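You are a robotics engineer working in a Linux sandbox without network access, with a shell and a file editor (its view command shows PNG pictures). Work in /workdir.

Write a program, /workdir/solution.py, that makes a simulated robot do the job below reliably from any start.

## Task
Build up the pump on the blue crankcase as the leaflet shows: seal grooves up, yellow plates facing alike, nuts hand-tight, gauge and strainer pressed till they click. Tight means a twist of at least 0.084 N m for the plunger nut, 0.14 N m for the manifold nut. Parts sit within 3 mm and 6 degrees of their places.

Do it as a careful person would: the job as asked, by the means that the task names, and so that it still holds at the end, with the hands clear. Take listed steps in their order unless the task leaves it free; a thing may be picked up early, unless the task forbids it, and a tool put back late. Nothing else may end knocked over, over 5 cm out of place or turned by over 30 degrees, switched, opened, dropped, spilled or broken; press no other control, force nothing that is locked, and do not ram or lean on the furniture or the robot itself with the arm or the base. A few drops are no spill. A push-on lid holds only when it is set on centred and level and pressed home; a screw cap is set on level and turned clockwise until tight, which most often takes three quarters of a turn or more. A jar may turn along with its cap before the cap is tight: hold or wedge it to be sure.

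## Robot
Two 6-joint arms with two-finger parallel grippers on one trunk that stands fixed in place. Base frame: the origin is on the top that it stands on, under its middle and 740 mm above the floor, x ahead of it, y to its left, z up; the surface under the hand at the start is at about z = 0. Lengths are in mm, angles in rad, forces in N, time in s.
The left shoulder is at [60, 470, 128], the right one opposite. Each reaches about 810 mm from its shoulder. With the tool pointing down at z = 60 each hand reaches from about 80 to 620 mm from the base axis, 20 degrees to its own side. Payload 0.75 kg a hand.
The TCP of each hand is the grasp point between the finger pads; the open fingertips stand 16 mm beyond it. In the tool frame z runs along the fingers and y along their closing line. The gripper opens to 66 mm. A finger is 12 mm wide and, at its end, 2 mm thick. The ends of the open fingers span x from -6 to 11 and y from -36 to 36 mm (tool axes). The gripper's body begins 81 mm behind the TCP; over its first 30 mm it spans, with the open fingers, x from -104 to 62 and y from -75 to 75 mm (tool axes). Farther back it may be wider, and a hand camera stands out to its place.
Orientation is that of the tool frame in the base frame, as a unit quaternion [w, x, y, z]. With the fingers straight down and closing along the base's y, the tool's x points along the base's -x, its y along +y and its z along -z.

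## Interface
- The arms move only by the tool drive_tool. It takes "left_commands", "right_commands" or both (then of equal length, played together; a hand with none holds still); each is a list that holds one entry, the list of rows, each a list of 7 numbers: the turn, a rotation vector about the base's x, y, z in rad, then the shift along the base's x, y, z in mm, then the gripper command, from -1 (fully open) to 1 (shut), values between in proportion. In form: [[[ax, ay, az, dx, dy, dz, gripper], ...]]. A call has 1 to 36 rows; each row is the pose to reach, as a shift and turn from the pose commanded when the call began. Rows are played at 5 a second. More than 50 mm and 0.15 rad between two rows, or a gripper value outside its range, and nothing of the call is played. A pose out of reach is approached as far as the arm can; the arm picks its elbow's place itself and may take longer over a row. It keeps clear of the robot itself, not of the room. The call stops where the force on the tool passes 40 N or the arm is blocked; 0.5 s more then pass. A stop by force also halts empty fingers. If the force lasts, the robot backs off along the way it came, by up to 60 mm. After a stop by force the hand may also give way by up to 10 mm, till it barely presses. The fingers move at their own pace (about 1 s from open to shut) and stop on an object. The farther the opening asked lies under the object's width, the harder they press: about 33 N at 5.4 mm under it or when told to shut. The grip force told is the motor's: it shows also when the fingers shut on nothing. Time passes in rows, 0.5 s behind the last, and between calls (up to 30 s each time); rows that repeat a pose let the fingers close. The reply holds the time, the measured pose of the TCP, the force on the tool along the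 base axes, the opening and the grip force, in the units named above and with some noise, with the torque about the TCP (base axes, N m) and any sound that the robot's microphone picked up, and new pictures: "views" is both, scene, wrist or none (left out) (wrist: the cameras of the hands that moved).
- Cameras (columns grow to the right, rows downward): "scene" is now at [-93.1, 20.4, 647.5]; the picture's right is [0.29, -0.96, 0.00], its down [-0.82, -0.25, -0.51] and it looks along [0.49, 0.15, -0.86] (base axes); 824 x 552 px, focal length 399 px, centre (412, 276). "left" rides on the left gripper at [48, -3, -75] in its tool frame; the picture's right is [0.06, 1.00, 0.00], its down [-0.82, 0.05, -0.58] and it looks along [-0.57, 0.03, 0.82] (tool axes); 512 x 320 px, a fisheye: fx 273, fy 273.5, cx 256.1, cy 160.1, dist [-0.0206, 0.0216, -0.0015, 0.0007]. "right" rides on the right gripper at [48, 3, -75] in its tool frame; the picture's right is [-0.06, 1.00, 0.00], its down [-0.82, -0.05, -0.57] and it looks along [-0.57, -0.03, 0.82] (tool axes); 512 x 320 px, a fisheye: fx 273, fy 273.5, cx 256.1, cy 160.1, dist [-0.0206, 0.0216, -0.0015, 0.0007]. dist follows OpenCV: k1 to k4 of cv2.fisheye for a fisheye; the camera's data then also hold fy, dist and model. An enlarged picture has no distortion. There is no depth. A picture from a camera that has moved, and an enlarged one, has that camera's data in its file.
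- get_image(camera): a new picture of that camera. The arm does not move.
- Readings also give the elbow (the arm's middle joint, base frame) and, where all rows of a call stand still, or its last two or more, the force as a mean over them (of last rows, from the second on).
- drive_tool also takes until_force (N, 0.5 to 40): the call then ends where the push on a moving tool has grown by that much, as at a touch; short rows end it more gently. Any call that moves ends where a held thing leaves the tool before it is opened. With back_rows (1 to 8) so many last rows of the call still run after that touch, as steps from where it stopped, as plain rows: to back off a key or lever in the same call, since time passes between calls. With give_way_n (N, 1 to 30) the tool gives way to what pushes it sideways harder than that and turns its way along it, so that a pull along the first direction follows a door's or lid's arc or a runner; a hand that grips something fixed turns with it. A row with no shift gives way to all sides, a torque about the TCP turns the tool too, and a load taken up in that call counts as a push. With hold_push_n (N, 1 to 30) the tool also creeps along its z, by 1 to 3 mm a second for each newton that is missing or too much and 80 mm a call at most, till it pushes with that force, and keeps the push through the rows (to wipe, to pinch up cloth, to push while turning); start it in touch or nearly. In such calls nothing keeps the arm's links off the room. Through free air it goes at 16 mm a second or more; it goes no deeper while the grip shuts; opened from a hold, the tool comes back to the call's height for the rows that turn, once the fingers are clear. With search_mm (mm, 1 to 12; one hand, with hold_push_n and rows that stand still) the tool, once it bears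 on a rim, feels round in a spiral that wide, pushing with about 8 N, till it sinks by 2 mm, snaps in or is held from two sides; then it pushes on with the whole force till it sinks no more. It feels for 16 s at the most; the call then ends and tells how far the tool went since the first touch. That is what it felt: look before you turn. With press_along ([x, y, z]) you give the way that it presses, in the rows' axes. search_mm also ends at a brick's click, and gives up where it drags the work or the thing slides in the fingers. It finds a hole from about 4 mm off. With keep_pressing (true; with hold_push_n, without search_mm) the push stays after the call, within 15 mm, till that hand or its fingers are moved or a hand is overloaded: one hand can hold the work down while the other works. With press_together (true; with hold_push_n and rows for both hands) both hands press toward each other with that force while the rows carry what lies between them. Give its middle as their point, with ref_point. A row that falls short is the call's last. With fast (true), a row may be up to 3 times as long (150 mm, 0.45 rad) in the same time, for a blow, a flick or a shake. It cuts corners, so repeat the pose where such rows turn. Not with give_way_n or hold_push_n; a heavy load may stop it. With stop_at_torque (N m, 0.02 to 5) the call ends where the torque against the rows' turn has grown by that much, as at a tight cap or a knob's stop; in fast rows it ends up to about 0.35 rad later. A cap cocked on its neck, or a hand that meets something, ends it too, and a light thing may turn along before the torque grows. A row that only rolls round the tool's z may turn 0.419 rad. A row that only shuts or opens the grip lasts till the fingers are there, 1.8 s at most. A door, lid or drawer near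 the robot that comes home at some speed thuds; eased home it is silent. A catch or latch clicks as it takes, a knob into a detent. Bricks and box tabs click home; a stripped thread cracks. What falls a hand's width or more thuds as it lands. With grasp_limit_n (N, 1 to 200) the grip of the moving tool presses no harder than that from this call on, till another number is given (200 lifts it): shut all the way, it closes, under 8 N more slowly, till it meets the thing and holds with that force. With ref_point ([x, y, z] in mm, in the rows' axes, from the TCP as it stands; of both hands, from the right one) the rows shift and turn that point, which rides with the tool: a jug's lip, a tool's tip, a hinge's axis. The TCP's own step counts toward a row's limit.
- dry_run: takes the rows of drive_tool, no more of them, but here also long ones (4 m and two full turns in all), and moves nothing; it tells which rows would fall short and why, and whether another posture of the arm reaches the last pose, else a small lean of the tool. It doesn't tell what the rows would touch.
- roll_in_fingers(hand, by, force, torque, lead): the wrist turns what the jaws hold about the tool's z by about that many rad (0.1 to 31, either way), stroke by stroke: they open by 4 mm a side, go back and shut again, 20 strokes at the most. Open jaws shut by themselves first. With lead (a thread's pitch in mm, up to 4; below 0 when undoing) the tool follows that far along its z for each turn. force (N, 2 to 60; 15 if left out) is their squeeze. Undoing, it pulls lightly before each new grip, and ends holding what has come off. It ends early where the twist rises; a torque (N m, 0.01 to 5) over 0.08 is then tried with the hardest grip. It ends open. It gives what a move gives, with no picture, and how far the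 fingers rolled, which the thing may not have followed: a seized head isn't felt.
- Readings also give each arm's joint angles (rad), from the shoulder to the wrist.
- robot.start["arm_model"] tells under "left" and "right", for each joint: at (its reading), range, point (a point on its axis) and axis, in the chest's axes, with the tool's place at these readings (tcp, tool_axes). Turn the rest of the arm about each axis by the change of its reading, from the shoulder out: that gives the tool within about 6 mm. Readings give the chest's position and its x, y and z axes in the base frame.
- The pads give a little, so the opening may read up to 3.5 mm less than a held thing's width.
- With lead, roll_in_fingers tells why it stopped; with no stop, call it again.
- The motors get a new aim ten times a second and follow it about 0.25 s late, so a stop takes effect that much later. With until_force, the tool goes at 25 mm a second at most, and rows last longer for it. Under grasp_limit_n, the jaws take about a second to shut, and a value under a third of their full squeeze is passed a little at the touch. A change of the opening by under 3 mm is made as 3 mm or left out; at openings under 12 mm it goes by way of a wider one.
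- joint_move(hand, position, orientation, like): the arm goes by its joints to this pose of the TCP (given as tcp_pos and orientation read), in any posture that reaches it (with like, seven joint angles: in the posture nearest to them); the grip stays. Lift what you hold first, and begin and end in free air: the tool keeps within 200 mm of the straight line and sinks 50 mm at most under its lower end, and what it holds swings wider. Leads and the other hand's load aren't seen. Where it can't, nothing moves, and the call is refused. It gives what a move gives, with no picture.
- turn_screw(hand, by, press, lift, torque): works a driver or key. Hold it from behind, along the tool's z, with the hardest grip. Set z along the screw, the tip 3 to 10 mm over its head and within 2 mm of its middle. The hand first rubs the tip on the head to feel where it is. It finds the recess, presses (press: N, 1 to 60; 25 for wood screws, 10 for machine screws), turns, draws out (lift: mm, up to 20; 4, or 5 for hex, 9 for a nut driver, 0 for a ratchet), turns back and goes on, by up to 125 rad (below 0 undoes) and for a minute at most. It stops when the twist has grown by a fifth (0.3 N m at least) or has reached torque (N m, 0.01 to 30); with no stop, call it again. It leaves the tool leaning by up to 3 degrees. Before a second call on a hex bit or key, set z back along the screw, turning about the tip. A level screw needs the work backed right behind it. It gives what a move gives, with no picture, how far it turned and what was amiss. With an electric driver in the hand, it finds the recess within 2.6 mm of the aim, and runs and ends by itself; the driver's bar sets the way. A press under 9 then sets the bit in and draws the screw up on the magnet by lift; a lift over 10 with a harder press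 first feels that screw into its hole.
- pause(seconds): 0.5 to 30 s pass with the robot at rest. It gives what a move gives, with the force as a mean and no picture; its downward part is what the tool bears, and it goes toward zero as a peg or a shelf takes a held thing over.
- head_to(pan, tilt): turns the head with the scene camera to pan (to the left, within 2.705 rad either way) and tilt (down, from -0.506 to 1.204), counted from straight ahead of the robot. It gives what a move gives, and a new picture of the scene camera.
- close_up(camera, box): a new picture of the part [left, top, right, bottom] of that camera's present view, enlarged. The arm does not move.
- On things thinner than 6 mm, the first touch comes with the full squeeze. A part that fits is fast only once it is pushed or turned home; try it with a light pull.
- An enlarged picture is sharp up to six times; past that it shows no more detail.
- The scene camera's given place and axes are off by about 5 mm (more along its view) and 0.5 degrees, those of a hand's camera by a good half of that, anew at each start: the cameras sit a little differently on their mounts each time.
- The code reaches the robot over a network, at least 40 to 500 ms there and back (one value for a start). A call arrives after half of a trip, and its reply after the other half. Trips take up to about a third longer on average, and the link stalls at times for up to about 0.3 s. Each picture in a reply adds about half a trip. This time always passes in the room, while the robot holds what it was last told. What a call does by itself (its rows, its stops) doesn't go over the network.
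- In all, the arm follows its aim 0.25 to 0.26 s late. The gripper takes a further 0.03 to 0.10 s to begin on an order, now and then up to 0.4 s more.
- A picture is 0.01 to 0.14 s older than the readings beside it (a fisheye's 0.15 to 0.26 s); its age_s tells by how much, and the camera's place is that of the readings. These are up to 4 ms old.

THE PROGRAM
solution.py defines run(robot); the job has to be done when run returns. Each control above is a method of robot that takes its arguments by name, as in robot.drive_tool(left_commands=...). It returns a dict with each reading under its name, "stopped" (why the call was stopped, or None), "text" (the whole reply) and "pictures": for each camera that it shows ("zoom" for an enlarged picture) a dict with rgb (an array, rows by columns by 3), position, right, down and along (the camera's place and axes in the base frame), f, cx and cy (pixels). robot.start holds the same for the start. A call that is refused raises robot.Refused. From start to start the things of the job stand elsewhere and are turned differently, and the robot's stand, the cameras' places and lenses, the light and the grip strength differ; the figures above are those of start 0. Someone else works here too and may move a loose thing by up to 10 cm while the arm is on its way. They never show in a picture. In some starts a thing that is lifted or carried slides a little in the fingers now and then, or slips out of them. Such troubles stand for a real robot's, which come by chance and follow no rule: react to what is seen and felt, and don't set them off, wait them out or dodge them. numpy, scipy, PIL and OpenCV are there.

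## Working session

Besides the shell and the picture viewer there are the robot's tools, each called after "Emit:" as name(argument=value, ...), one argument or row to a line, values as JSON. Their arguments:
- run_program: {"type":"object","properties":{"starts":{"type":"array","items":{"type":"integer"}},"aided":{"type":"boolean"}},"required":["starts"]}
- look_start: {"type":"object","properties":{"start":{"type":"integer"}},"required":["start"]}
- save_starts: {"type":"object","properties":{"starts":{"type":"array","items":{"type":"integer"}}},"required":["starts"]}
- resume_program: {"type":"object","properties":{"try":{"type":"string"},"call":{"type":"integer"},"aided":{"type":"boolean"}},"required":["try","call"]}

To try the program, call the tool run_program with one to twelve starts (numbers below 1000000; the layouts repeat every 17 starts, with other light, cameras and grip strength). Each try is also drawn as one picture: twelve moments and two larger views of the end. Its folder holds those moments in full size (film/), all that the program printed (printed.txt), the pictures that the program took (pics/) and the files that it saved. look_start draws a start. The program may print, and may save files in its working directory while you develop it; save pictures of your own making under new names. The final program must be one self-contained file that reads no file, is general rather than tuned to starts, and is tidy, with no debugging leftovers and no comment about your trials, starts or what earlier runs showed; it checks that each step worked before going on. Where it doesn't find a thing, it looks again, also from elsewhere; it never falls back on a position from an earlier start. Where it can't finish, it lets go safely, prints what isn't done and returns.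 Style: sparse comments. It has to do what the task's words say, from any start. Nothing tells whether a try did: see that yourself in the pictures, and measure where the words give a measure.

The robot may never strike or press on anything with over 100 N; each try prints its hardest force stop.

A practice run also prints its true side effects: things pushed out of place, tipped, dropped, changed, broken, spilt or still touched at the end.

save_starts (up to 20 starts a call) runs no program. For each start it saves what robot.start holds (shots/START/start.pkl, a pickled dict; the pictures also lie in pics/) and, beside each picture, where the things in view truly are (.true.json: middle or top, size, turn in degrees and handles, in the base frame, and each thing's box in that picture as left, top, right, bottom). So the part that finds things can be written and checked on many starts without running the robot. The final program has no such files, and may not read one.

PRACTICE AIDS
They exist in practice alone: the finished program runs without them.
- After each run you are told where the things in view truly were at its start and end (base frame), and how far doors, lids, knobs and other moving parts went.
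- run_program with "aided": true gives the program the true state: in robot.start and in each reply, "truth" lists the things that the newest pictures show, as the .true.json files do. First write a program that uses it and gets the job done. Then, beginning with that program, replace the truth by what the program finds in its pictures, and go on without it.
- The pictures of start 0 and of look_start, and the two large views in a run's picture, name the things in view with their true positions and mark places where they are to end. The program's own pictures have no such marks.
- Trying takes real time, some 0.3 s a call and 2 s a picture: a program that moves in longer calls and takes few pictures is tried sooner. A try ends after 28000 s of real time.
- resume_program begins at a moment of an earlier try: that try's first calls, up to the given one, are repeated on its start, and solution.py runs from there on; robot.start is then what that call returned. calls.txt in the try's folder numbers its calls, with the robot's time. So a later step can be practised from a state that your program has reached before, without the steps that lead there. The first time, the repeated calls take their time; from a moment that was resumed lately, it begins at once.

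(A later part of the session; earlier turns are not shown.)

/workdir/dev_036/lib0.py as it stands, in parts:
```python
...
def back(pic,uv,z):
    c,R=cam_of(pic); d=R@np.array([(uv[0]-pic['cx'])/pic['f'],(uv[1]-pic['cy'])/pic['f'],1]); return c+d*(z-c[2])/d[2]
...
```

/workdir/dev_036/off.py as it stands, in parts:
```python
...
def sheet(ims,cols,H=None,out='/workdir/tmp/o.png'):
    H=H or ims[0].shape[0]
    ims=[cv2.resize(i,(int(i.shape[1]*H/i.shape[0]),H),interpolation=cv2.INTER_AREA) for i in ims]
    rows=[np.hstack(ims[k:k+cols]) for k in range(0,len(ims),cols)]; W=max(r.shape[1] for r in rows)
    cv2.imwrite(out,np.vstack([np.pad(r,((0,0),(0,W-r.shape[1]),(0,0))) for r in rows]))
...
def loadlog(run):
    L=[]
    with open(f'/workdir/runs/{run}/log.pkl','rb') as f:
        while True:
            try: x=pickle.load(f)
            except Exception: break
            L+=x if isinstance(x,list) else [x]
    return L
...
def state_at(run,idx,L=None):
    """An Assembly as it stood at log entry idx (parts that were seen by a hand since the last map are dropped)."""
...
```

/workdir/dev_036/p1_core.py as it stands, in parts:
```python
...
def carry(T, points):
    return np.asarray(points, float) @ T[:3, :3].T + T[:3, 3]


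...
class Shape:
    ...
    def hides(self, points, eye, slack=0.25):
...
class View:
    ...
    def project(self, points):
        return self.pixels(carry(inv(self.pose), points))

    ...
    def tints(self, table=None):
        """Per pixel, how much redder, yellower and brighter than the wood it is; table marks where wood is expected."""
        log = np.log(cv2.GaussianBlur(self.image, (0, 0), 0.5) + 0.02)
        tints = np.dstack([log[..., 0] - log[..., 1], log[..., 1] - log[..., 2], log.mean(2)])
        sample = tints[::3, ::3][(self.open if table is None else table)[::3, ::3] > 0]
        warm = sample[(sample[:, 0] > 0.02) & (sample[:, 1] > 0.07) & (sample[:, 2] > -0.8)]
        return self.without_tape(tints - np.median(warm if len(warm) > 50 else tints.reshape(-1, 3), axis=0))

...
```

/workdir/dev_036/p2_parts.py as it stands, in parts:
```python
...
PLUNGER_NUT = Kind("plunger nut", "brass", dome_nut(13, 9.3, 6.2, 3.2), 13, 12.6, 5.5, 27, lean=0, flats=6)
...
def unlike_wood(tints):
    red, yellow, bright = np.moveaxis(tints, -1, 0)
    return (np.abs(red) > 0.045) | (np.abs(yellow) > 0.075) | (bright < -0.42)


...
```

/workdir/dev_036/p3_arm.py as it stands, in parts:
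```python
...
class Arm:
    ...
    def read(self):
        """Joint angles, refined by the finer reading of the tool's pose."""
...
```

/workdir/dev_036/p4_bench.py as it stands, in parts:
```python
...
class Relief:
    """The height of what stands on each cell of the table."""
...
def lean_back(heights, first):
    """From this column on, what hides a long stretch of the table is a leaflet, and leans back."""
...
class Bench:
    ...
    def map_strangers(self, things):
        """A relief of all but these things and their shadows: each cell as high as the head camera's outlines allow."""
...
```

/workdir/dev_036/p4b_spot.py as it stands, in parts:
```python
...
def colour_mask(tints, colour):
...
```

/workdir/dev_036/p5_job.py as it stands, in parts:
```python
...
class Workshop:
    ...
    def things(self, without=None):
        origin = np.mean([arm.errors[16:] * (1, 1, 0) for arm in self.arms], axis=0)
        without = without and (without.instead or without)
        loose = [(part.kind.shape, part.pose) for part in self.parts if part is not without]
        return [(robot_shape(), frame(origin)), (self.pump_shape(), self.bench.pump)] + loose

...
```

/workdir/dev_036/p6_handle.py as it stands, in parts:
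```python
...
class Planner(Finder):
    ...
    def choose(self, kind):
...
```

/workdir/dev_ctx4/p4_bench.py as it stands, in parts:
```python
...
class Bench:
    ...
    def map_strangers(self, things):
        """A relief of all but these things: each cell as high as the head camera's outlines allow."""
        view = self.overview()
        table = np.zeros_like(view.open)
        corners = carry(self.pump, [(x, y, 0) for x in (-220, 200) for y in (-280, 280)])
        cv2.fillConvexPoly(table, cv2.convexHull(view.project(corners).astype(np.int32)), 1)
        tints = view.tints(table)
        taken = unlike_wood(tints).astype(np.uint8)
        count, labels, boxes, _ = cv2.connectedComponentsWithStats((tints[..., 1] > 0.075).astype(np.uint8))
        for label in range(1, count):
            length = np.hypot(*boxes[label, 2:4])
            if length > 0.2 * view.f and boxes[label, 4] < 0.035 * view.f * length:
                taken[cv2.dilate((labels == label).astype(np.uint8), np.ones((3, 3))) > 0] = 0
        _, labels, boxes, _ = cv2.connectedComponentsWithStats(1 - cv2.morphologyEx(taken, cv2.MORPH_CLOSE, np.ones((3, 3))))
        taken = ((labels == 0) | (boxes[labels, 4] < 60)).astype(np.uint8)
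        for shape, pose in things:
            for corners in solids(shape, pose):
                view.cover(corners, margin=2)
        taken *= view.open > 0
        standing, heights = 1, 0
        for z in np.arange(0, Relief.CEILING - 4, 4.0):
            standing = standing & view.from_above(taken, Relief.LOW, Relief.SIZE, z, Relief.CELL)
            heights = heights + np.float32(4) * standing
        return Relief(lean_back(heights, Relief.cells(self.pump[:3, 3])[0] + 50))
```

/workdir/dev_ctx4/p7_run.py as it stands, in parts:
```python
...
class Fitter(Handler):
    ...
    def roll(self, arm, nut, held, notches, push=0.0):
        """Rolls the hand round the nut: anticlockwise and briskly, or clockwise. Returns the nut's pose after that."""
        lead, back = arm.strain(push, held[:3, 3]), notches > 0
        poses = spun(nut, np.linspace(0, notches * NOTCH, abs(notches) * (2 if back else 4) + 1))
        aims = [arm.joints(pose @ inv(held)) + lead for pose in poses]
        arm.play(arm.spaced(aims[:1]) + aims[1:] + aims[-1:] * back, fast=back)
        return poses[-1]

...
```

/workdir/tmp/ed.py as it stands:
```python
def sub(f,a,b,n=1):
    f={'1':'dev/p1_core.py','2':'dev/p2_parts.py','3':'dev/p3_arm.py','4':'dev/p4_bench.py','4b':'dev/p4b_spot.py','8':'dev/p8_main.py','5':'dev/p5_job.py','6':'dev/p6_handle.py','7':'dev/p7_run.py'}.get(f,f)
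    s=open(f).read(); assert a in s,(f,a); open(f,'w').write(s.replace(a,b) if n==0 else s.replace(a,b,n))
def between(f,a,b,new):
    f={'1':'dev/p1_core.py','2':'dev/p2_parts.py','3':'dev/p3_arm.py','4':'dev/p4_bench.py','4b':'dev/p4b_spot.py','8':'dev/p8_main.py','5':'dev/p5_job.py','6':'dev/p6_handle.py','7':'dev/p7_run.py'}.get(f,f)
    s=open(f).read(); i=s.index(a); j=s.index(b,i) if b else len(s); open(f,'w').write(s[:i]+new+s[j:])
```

```bash
cd /workdir && cat dev/dbg.py dev/drop.py dev/off.py dev/mkdbg.sh dev/build.py tmp/ed.py
```

```text
import pickle, time, os, re, traceback
np.set_printoptions(precision=2, suppress=True, linewidth=200)
T0=time.time(); LIMIT=float(@LIMIT@)
MODES=@MODES@
def clock(): return '[wall %d cpu %d]'%(time.time()-T0,time.process_time())
def say(*a):
    with open('say.txt','a') as f: print(*[round(float(x),3) if isinstance(x,(float,np.floating)) else x for x in a],file=f)
NKEPT=[0]
def keep(tag,view,**kw):
    with open('log.pkl','ab') as f: pickle.dump(dict(tag=tag,jpg=cv2.imencode('.jpg',view.rgb,[1,95])[1],f=view.f,centre=view.centre,pose=view.pose,q=getattr(view,'q',None),tool=getattr(view,'tool',None),**kw),f)
    if tag not in('note',): say('      #%d %s'%(NKEPT[0],tag))
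    NKEPT[0]+=1
def probe_nut(job,plan,left):
    if not PROBE[0]: return
    rest=plan.rest
    ok=job.inspect(plan,plan.seat.way); say('  PROBE left',left,'seen',plan.high if ok else None); plan.rest=rest
PROBE=[False]
class Counting:
    def __init__(s,robot): s._r=robot; s.start=robot.start; s.n=0
    def __getattr__(s,k):
        if k.startswith('__'): raise AttributeError(k)
        f=getattr(s._r,k)
        if k=='Refused': return f
        def g(**kw):
            if time.time()-T0>LIMIT: say('WALL CLOCK GUARD'); raise SystemExit('wall clock guard')
            s.n+=1; r=f(**kw)
            if r.get('stopped'): say('  STOPPED',s.n,k,r['stopped'])
            odd=[l for l in r.get('text','').split('\n') if l.strip() and not l.startswith(('time','left_','right_','chest','head','left joints','right joints','stopped','stops so far'))]
            if odd and k not in('close_up','get_image','head_to'): say('  TEXT',s.n,k,odd)
            return r
        return g
_survey=Assembly.survey
def survey(self):
    _survey(self)
    m=re.search(r'start(\d+)',os.getcwd()); mode=MODES.get(int(m.group(1))) if m else None
    say('cwd',os.getcwd(),'mode',mode)
    if mode and "drops" not in globals(): self.empty=[SEATS[k] for k in mode]; PROBE[0]=True
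Assembly.survey=survey
_note=Assembly.note
def note(self,view,kinds,tumbled):
    others=[p for p in self.parts if not any(s.kind is p.kind for s in self.empty)]
    _note(self,view,kinds,tumbled); self.parts+=[p for p in others if p not in self.parts]
if MODES: Assembly.note=note
_run=run
def run(robot):
    r=Counting(robot)
    try: _run(r)
    except SystemExit: pass
    except Exception: say(traceback.format_exc()); print(traceback.format_exc()[-1500:])
    import resource; say('END calls',r.n,clock(),'MB',resource.getrusage(0).ru_maxrss//1024)
    print(''.join(l for l in open('say.txt') if l.startswith(('TROUBLE','END','WALL')))[-900:])


# drop test harness
TRUTH=[None]
_keep=keep
def keep(tag,view,**kw): _keep(tag,view,truth=TRUTH[0],victim=VICTIM[0],**kw)
VICTIM=[None]; FUSE=[None]
_ask=Link.ask
def ask(self,control,**a):
    r=_ask(self,control,**a)
    if control in('close_up','get_image'): TRUTH[0]=r.get('truth')
    return r
Link.ask=ask
_play=Arm.play
def play(self,aims,grips=None,**o):
    if FUSE[0] is not None and self.grip>.99 and grips is None:
        if FUSE[0]<len(aims):
            n=FUSE[0]; FUSE[0]=None; a=(aims+aims[-1:]*3)[:n+3]; w=self.width
            _play(self,a,[1.0]*n+[grip_for(min(66,w+12))]*3); _play(self,[a[-1]]*3,[1.0]*3)
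            say('INJECTED drop at',self.tool()[:3,3]); return 'stopped: the held thing left the tool'
        FUSE[0]-=len(aims)
    return _play(self,aims,grips,**o)
Arm.play=play
Assembly.note=note
OTHERS=[]
_nc=Assembly.next_carry
def next_carry(self,parts,seats): return _nc(self,[p for p in parts if p not in OTHERS],seats[:1])
Assembly.next_carry=next_carry
class Enough(Exception): pass
_bring=Assembly.bring; ARMED=[None]
def bring(self,plan,by):
    if ARMED[0] is not None:
        r=self.route(plan.arm,shifted(plan.goal,by),plan.arm.width,carry(plan.held,plan.kind.hull))
        n=len([q for a,b in zip([plan.arm.tool()]+r,r) for q in plan.arm.path(a,b,32.)])
        FUSE[0]=int(ARMED[0]*n); ARMED[0]=None
    _bring(self,plan,by)
    if plan.seat and plan.kind.flats==6: raise Enough
Assembly.bring=bring
def drops(robot):
    job=Assembly(robot); job.survey(); job.surveyed=True
    start=int(re.search(r'start(\d+)',os.getcwd()).group(1)); rng=np.random.default_rng(start); rod=start%3
    order=[rod,3+rod,6+rod,9+rod,12+rod,15,18,19,16]
    if start in MODES: order=MODES[start]; job.empty=list(SEATS)
    for k in order:
        seat=SEATS[k]; kind=seat.kind; VICTIM[0]=kind.name; mine=[p for p in job.parts if p.kind is kind]
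        job.empty=[seat]+[s for s in SEATS if s.kind is kind and s is not seat][:len(mine)-1]; OTHERS[:]=[]
        if not mine: continue
        try: victim=job.choose(kind).part
        except Trouble as t: say('RESULT',kind.name,'cannot start',t); continue
        OTHERS[:]=[p for p in mine if p is not victim]; ARMED[0]=None if kind is MANIFOLD or start in MODES else rng.uniform(0,.9)
        job.searches=0; why=[]; t0=job.link.reply['time']; res='FAILED'
        for n in range(9):
            try:
                job.step()
                if seat in job.filled: res='placed'; break
            except Enough: res='brought'; break
            except Trouble as t:
                say('TROUBLE',t,job.link.reply['time'],clock()); why.append(str(t)[-28:])
                if job.searches>=2 and 'gripped' in str(t) or 'found' in str(t) or why[-2:]==[why[-1]]*2 and 'gripped' in str(t): break
        say('RESULT',kind.name,res,round(job.link.reply['time']-t0),why); ARMED[0]=FUSE[0]=None
        if job.under_way:
            try: job.free_hand(job.under_way)
            except Trouble as t: say('cleanup',t)
            job.under_way=None
        job.lost_near=None
    job.leave()
def run(robot):
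    r=Counting(robot)
    try: drops(r)
    except SystemExit: pass
    except Exception: say(traceback.format_exc()); print(traceback.format_exc()[-1500:])
    say('END calls',r.n,clock())
    print(' '.join(l.split('[')[0][7:].strip()+';' for l in open('say.txt') if l.startswith(('RESULT','WALL'))))
# offline helpers: exec this to get the solution's namespace
import os,pickle,json,glob,sys,time
for _f in ('p1_core','p2_parts','p3_arm','p4_bench','p4b_spot','p5_job','p6_handle','p7_run','p8_main'):
    if os.path.exists(f'/workdir/dev/{_f}.py'): exec(compile(open(f'/workdir/dev/{_f}.py').read(),_f,'exec'))
def say(*a): pass
def keep(*a,**k): pass
def clock(): return ''
def probe_nut(*a): pass
np.set_printoptions(precision=2,suppress=True,linewidth=200)
def draw(view,items,k=1,text=None):
    im=cv2.resize(view.rgb[:,:,::-1],None,fx=k,fy=k,interpolation=cv2.INTER_CUBIC)
    for shape,pose,col in items:
        _,uv,_=view.trace(shape,pose)
        if not len(uv): continue
        for p,s in zip(uv,view.shows(uv)):
            if np.abs(p).max()<5000: cv2.circle(im,(int((p[0]+.5)*k*16-8),int((p[1]+.5)*k*16-8)),12,col if s else (128,128,128),-1,cv2.LINE_AA,4)
    if text: cv2.putText(im,text,(3,14),0,.5,(0,255,255),1)
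    return im
def sheet(ims,cols,H=None,out='/workdir/tmp/o.png'):
    H=H or ims[0].shape[0]
    ims=[cv2.resize(i,(int(i.shape[1]*H/i.shape[0]),H),interpolation=cv2.INTER_AREA) for i in ims]
    rows=[np.hstack(ims[k:k+cols]) for k in range(0,len(ims),cols)]; W=max(r.shape[1] for r in rows)
    cv2.imwrite(out,np.vstack([np.pad(r,((0,0),(0,W-r.shape[1]),(0,0))) for r in rows]))
def loadpic(f):
    p=json.load(open(f+'.json')); p['rgb']=cv2.imread(f+'.png')[:,:,::-1].copy(); return p
def loadlog(run):
    L=[]
    with open(f'/workdir/runs/{run}/log.pkl','rb') as f:
        while True:
            try: x=pickle.load(f)
            except Exception: break
            L+=x if isinstance(x,list) else [x]
    return L
def view_of(l):
    v=View(dict(rgb=cv2.imdecode(l['jpg'],1),f=l['f'],cx=l['centre'][0]+.5,cy=l['centre'][1]+.5),l['pose']); v.q,v.tool=l['q'],l['tool']; return v
class FakeRobot:
    def __init__(s,start=0): s.start=pickle.load(open(f'/workdir/shots/{start}/start.pkl','rb'))
def truth(s): return json.load(open(f'/workdir/shots/{s%17}/pics/000_scene.true.json'))['things']
def all_edges(shape,eye):
    h=shape.hides; shape.hides=lambda p,e,slack=.25: np.zeros(len(p),bool)
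    P,T=shape.edges(eye); del shape.hides
    return P,T,~shape.hides(P,eye)
def bundle(make,G,items,free,rounds=(8,5,3,2,2),spread=(10,10,10,.1,.1,.1),quiet=False):
    """items: list of [view,pose,(prior)]; refines the named entries of G"""
    G=dict(G); S=np.diag(1/np.array(spread,float)**2)
    for reach in rounds:
        base=make(G); vs=[make({**G,k:G[k]+1e-4}) for k in free]; A=np.eye(len(free))*.3; b=np.zeros(len(free)); shares=[]
        for it in items:
            view=it[0]; prior=it[2] if len(it)>2 else None
            f=view.fit(base,it[1],spread,prior=prior,reaches=(reach,)); it[1]=f.pose; shares.append(f.share)
            tc=inv(view.pose)@f.pose; eye=inv(tc)[:3,3]; P,T,seen=all_edges(base,eye); loc=carry(tc,P); uv=view.pixels(loc)
            al=view.pixels(carry(tc,P+.01*T))-uv; al/=np.linalg.norm(al,axis=1,keepdims=True)+1e-12; n=np.c_[-al[:,1],al[:,0]]
            off,st=view.nearest_edges(uv,n,reach); w=st*seen*view.shows(uv)/(1+(off/max(.6,reach/2.5))**2)
            pull=(np.c_[n,-(n*loc[:,:2]).sum(1)/loc[:,2]]*view.f/loc[:,2:])@tc[:3,:3]; Jp=np.c_[pull,np.cross(P,pull)]
            Jg=np.array([((lambda Q: Q-P if len(Q)==len(P) else 0*P)(all_edges(v,eye)[0])*pull).sum(1)/1e-4 for v in vs]).T
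            Hpp=Jp.T@(Jp*w[:,None])+S; Hpg=Jp.T@(Jg*w[:,None]); K=np.linalg.solve(Hpp,Hpg).T
            gp=Jp.T@(w*off)+(S@nudge_of(inv(f.pose)@prior) if prior is not None else 0)
            A+=Jg.T@(Jg*w[:,None])-K@Hpg; b+=Jg.T@(w*off)-K@gp
        d=np.linalg.solve(A,b)
        for k,x in zip(free,d): G[k]+=x
    if not quiet: print('share %.3f'%np.mean(shares),{k:(round(float(G[k]),2),round(float(s),2)) for k,s in zip(free,np.sqrt(np.diag(np.linalg.inv(A))))})
    return G
def load_ck(path):
    G=globals()
    class U(pickle.Unpickler):
        def persistent_load(s,i): return G[i[1:]] if i[0]=='C' else [k for k in G.values() if isinstance(k,Kind) and k.name==i[1:]][0]
    return U(open('/workdir/runs/'+path,'rb')).load()[1]
def state_at(run,idx,L=None):
    """An Assembly as it stood at log entry idx (parts that were seen by a hand since the last map are dropped)."""
    L=L or loadlog(run); s=int(run.split('start')[1])%17; job=Assembly(FakeRobot(s)); K={k.name:k for k in KINDS}
    w=max(i for i in range(idx+1) if L[i]['tag']=='wide'); W=L[w]
    job.bench.pump=W['pump']; job.bench.wide=view_of(W); job.strangers=Relief(np.float32(W['heights']))
    for a,e in zip(job.arms,W['errors']): a.errors=e
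    job.parts=[Part(K[n],p,m) for n,p,m in W['parts']]; filled=list(W['filled']); last=None
    for l in L[w:idx+1]:
        if l['tag']=='see': last=l
        if l['tag']=='held' and last is not None:
            job.parts=[p for p in job.parts if norm(p.pose[:3,3]-last['fit'][:3,3])>15]; last=None
        if l['tag']=='seated' and l['seat'] not in filled: filled.append(l['seat'])
    job.filled=[SEATS[k] for k in filled]; job.empty=[x for x in SEATS if x not in job.filled]
    for a in job.arms: a.q=a.joints(frame(a.shoulder+(200,0,172),facing(0))); a.aim=a.q.copy(); job.parked.add(a)
    if L[idx].get('arm'):
        a=job.arms[L[idx]['arm']=='right']; a.q=L[idx]['q']; a.aim=a.q.copy(); a.width=L[idx]['width']; job.parked.discard(a)
    return job
#!/bin/bash
# usage: dev/mkdbg.sh LIMIT 'MODES' [extra files]
cd /workdir; L=$1; M=$2; shift; shift
sed -e "s/@LIMIT@/$L/" -e "s/@MODES@/$M/" dev/dbg.py > tmp/dbg_now.py
python dev/build.py tmp/dbg_now.py "$@"
import sys,re
# usage: build.py [final] [extra files...]
args=sys.argv[1:]; final='final' in args; extra=[a for a in args if a!='final']
parts=['dev/p1_core.py','dev/p2_parts.py','dev/p3_arm.py']
import os
for f in ('dev/p4_bench.py','dev/p4b_spot.py','dev/p5_job.py','dev/p6_handle.py','dev/p7_run.py','dev/p8_main.py'):
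    if os.path.exists(f): parts.append(f)
src=''.join(open(f).read() for f in parts+extra)
if final: src=''.join(l for l in src.splitlines(True) if not l.rstrip().endswith('#DBG'))
compile(src,'solution.py','exec')
open('solution.py','w').write(src); print(len(src.splitlines()),'lines')
def sub(f,a,b,n=1):
    f={'1':'dev/p1_core.py','2':'dev/p2_parts.py','3':'dev/p3_arm.py','4':'dev/p4_bench.py','4b':'dev/p4b_spot.py','8':'dev/p8_main.py','5':'dev/p5_job.py','6':'dev/p6_handle.py','7':'dev/p7_run.py'}.get(f,f)
    s=open(f).read(); assert a in s,(f,a); open(f,'w').write(s.replace(a,b) if n==0 else s.replace(a,b,n))
def between(f,a,b,new):
    f={'1':'dev/p1_core.py','2':'dev/p2_parts.py','3':'dev/p3_arm.py','4':'dev/p4_bench.py','4b':'dev/p4b_spot.py','8':'dev/p8_main.py','5':'dev/p5_job.py','6':'dev/p6_handle.py','7':'dev/p7_run.py'}.get(f,f)
    s=open(f).read(); i=s.index(a); j=s.index(b,i) if b else len(s); open(f,'w').write(s[:i]+new+s[j:])
```

```bash
cd /workdir && cat tmp/r.py tmp/r2.py; python tmp/r.py 037_start102 549 431; grep -n "TROUBLE\|SEARCH\|PLAN" runs/037_start102/say.txt | tail -12 | cut -c1-220
```

```text
exec(open('/workdir/dev/off.py').read())
run=sys.argv[1]; L=loadlog(run); w=max(i for i,l in enumerate(L) if l['tag']=='wide'); job=state_at(run,w,L)
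c=vec(float(sys.argv[2]),float(sys.argv[3]),0)
H=job.relief().heights; a=Relief.cells(c); r=75
P=np.pad(H,r)[a[1]:a[1]+2*r,a[0]:a[0]+2*r]
im=cv2.applyColorMap(np.uint8(np.clip(P*1.5+40*(P>0),0,255)),cv2.COLORMAP_JET); im=cv2.resize(im,None,fx=4,fy=4,interpolation=0); cv2.circle(im,(4*r,4*r),6,(255,255,255),1)
im=np.ascontiguousarray(im.transpose(1,0,2)[::-1,::-1])
v=job.bench.wide; u=v.project(c); big=cv2.resize(cv2.getRectSubPix(v.rgb[:,:,::-1].copy(),(200,200),tuple(u)),(600,600),interpolation=cv2.INTER_CUBIC)
see=[l for l in L if l['tag']=='see'][-1]; n=[l for l in L if l['tag']=='note'][-1]
sheet([im,big,draw(view_of(n),[])],3,500)
exec(open('/workdir/dev/off.py').read())
run='037_start102'; L=loadlog(run); w=max(i for i,l in enumerate(L) if l['tag']=='wide'); job=state_at(run,w,L)
part=[p for p in job.parts if p.kind is PLUNGER_NUT][0]; part.pose=[l for l in L if l['tag']=='see'][-1]['fit']; rel=job.relief(part); arm=job.arms[0]
print(part.pose[:3,3],yaw_of(part.pose))
for grip,lean,_ in job.grips(part,TABLE_LEANS[1,1]):
    row=[]
    for spin,pose in zip(SPINS,spun(part.level_pose(),SPINS)):
        T=pose@grip
        if arm.margin(T)<0.02: row.append('   .  '); continue
        f=rel.clearance(np.maximum(carry(T,finger_points(24)),(-1e9,-1e9,0))); h=rel.clearance(carry(T,HAND_POINTS)-6*UP)
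        row.append('%3d%3d'%(min(f,99),max(-99,min(h,99))) if arm.joints(shifted(T,45*UP))[2]>.55 else '   s  ')
    print('%4.1f'%lean,'|'.join(row))
430:TROUBLE no plunger nut can be gripped 1234.2 [wall 1160 cpu 216]
431:TROUBLE no plunger nut can be gripped 1234.2 [wall 1170 cpu 224]
432:TROUBLE no plunger nut can be gripped 1234.2 [wall 1179 cpu 231]
433:TROUBLE no plunger nut can be gripped 1234.2 [wall 1190 cpu 239]
434:TROUBLE no plunger nut can be gripped 1234.2 [wall 1201 cpu 247]
435:TROUBLE no plunger nut can be gripped 1234.2 [wall 1210 cpu 254]
436:TROUBLE no plunger nut can be gripped 1234.2 [wall 1218 cpu 261]
437:TROUBLE no plunger nut can be gripped 1234.2 [wall 1229 cpu 269]
438:TROUBLE no plunger nut can be gripped 1234.2 [wall 1239 cpu 277]
439:TROUBLE no plunger nut can be gripped 1234.2 [wall 1249 cpu 284]
440:TROUBLE no plunger nut can be gripped 1234.2 [wall 1257 cpu 291]
441:TROUBLE no plunger nut can be gripped 1234.2 [wall 1267 cpu 298]
```

View /workdir/tmp/o.png

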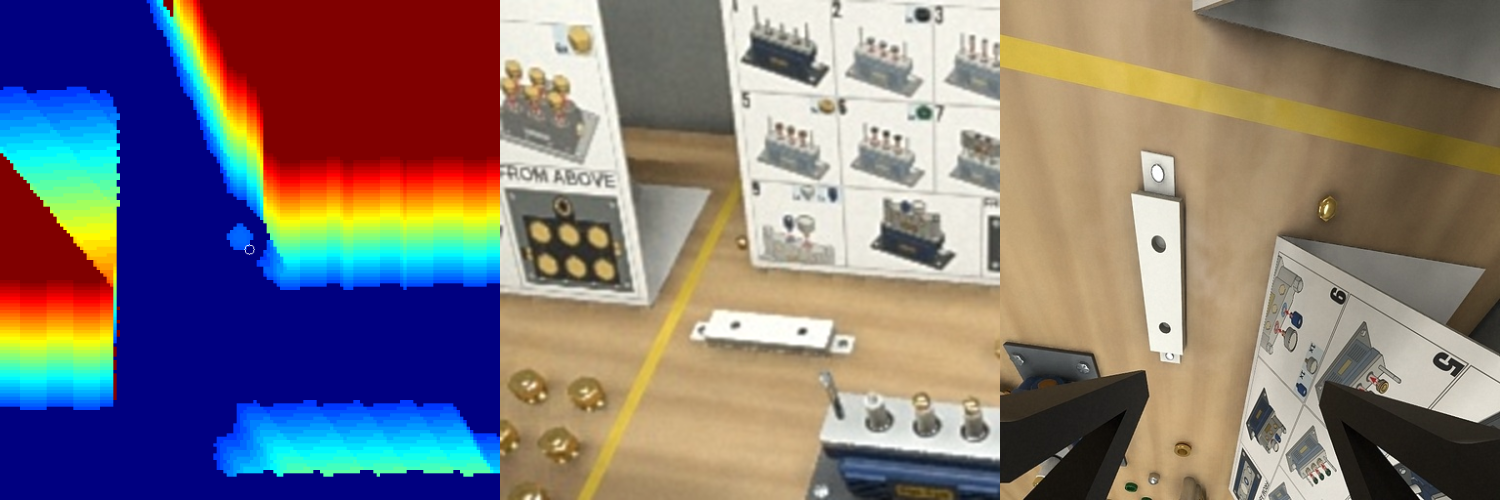

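```bash
cd /workdir && cp -r dev dev_037 && python - <<'E'
exec(open('tmp/ed.py').read())
between('4','def lean_back','def plate_first','''def lean_back(heights, first):
    """From this column on, what hides a long stretch of the table is a leaflet, and leans back.

    Where the front of that stretch runs steeply away, it is only the table that the leaflet hides."""
    depth = np.zeros_like(heights)
    for column in range(first, heights.shape[1]):
        depth[:, column] = (depth[:, column - 1] + Relief.CELL) * (heights[:, column] > 0)
    stretch = depth.copy()
    for column in range(heights.shape[1] - 2, first - 1, -1):
        stretch[:, column] = np.maximum(depth[:, column], stretch[:, column + 1] * (depth[:, column] > 0))
    left, right = (np.roll(depth, rows, 0) - depth for rows in (4, -4))
    beside = left * right < -50
    return np.where(stretch > 120, np.clip(4 + 1.8 * (depth - 100 * beside), 0, heights), heights)


''')
E
cat > tmp/r3.py <<'E'
exec(open('/workdir/dev/off.py').read())
ims=[]
for run in sys.argv[1:]:
    L=loadlog(run); w=max(i for i,l in enumerate(L) if l['tag']=='wide'); job=state_at(run,w,L)
    v=job.bench.wide; job.bench.overview=lambda: v
    old=job.strangers.heights
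    job.strangers=job.bench.map_strangers(job.things())
    for H in (old,job.strangers.heights):
        P=H[150:750,230:]
        im=cv2.applyColorMap(np.uint8(np.clip(P*1.0+40*(P>0),0,255)),cv2.COLORMAP_JET)
        ims.append(np.ascontiguousarray(im.transpose(1,0,2)[::-1,::-1]))
    if '102' in run:
        part=[p for p in job.parts if p.kind is PLUNGER_NUT][0]; part.pose=[l for l in L if l['tag']=='see'][-1]['fit']
        job.empty=[s for s in job.empty]
        try:
            t=time.time(); p=job.choose(PLUNGER_NUT); print(p.arm.name,p.lean,p.merit,job.boldness,p.seat,time.time()-t)
        except Trouble as e: print(e)
sheet(ims,2)
E
OMP_NUM_THREADS=1 python tmp/r3.py 037_start102 037_start104 037_start107 037_start110
```

```text
left 0.2 1.8584073464102042 3 None 3.3671321868896484
```

View /workdir/tmp/o.png

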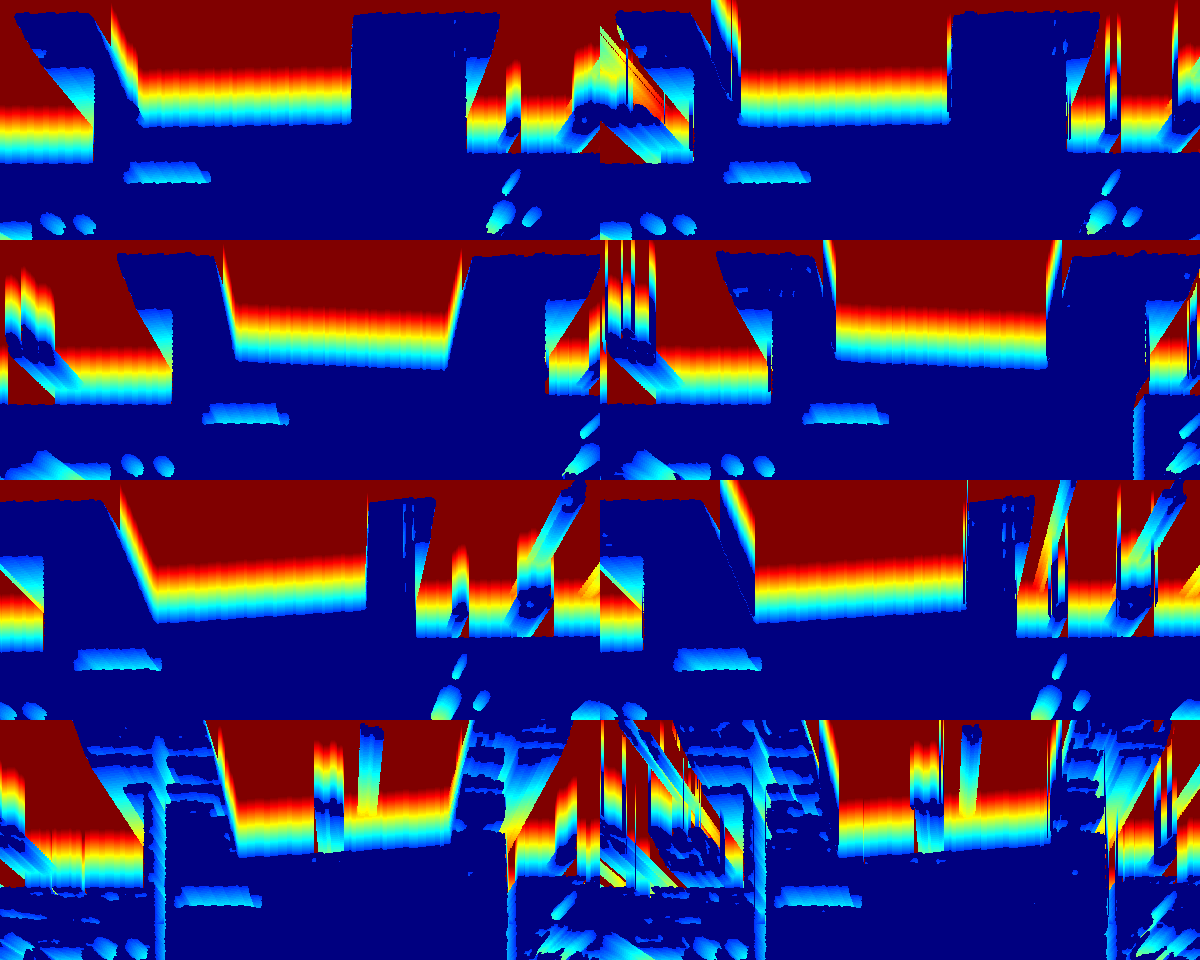

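```bash
cd /workdir && cat > tmp/r4.py <<'E'
exec(open('/workdir/dev/off.py').read())
ims=[]
for run in sys.argv[1:]:
    L=loadlog(run); w=max(i for i,l in enumerate(L) if l['tag']=='wide'); job=state_at(run,w,L)
    view=job.bench.wide; self=job.bench
    table = np.zeros_like(view.open)
    corners = carry(self.pump, [(x, y, 0) for x in (-220, 200) for y in (-280, 280)])
    cv2.fillConvexPoly(table, cv2.convexHull(view.project(corners).astype(np.int32)), 1)
    taken = np.uint8(unlike_wood(view.tints(table)))
    _, labels, boxes, _ = cv2.connectedComponentsWithStats(1 - cv2.morphologyEx(taken, cv2.MORPH_CLOSE, np.ones((3, 3))))
    taken = ((labels == 0) | (boxes[labels, 4] < 60)).astype(np.uint8)
    ims+=[view.rgb[:400,:,::-1],np.dstack([taken*255]*3)[:400]]
sheet(ims,2)
E
OMP_NUM_THREADS=1 python tmp/r4.py 037_start102 037_start104 037_start110
```

```text
(no output)
```

View /workdir/tmp/o.png

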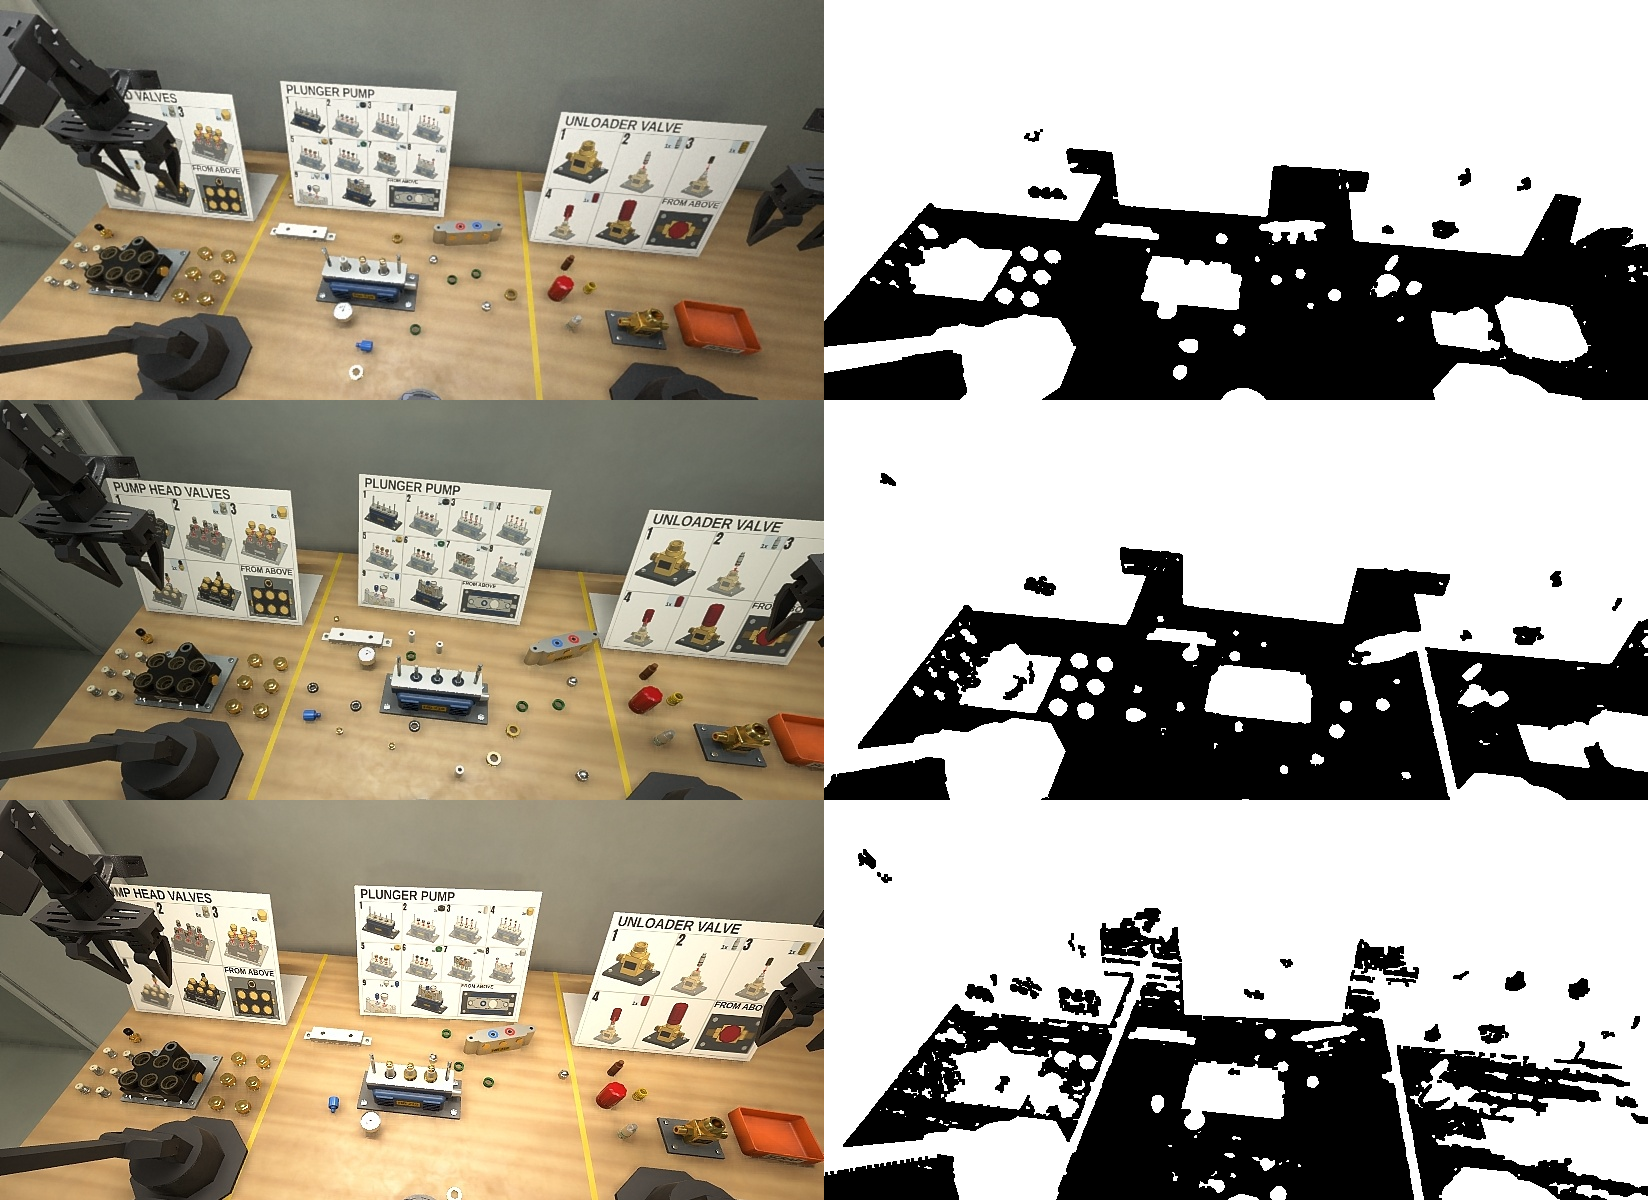

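```bash
cd /workdir && python - <<'E'
exec(open('tmp/ed.py').read())
sub('4','''        taken = np.uint8(unlike_wood(view.tints(table)))
        _, labels, boxes, _ = cv2.connectedComponentsWithStats(1 - cv2.morphologyEx(taken, cv2.MORPH_CLOSE, np.ones((3, 3))))
        taken = ((labels == 0) | (boxes[labels, 4] < 60)).astype(np.uint8)
''','''        tints = view.tints(table)
        taken = np.uint8(without_holes(unlike_wood(tints) | without_holes(colour_mask(tints, "white"), 1500), 60))
''')
sub('4','def lean_back','''def without_holes(mask, largest):
    _, labels, boxes, _ = cv2.connectedComponentsWithStats(1 - cv2.morphologyEx(np.uint8(mask), cv2.MORPH_CLOSE, np.ones((3, 3))))
    return (labels == 0) | (boxes[labels, 4] < largest)


def lean_back''')
E
OMP_NUM_THREADS=1 python tmp/r3.py 037_start102 037_start104 037_start107 037_start110 037_start101 037_start105
```

```text
left 0.2 1.8584073464102042 3 None 3.2670159339904785
```

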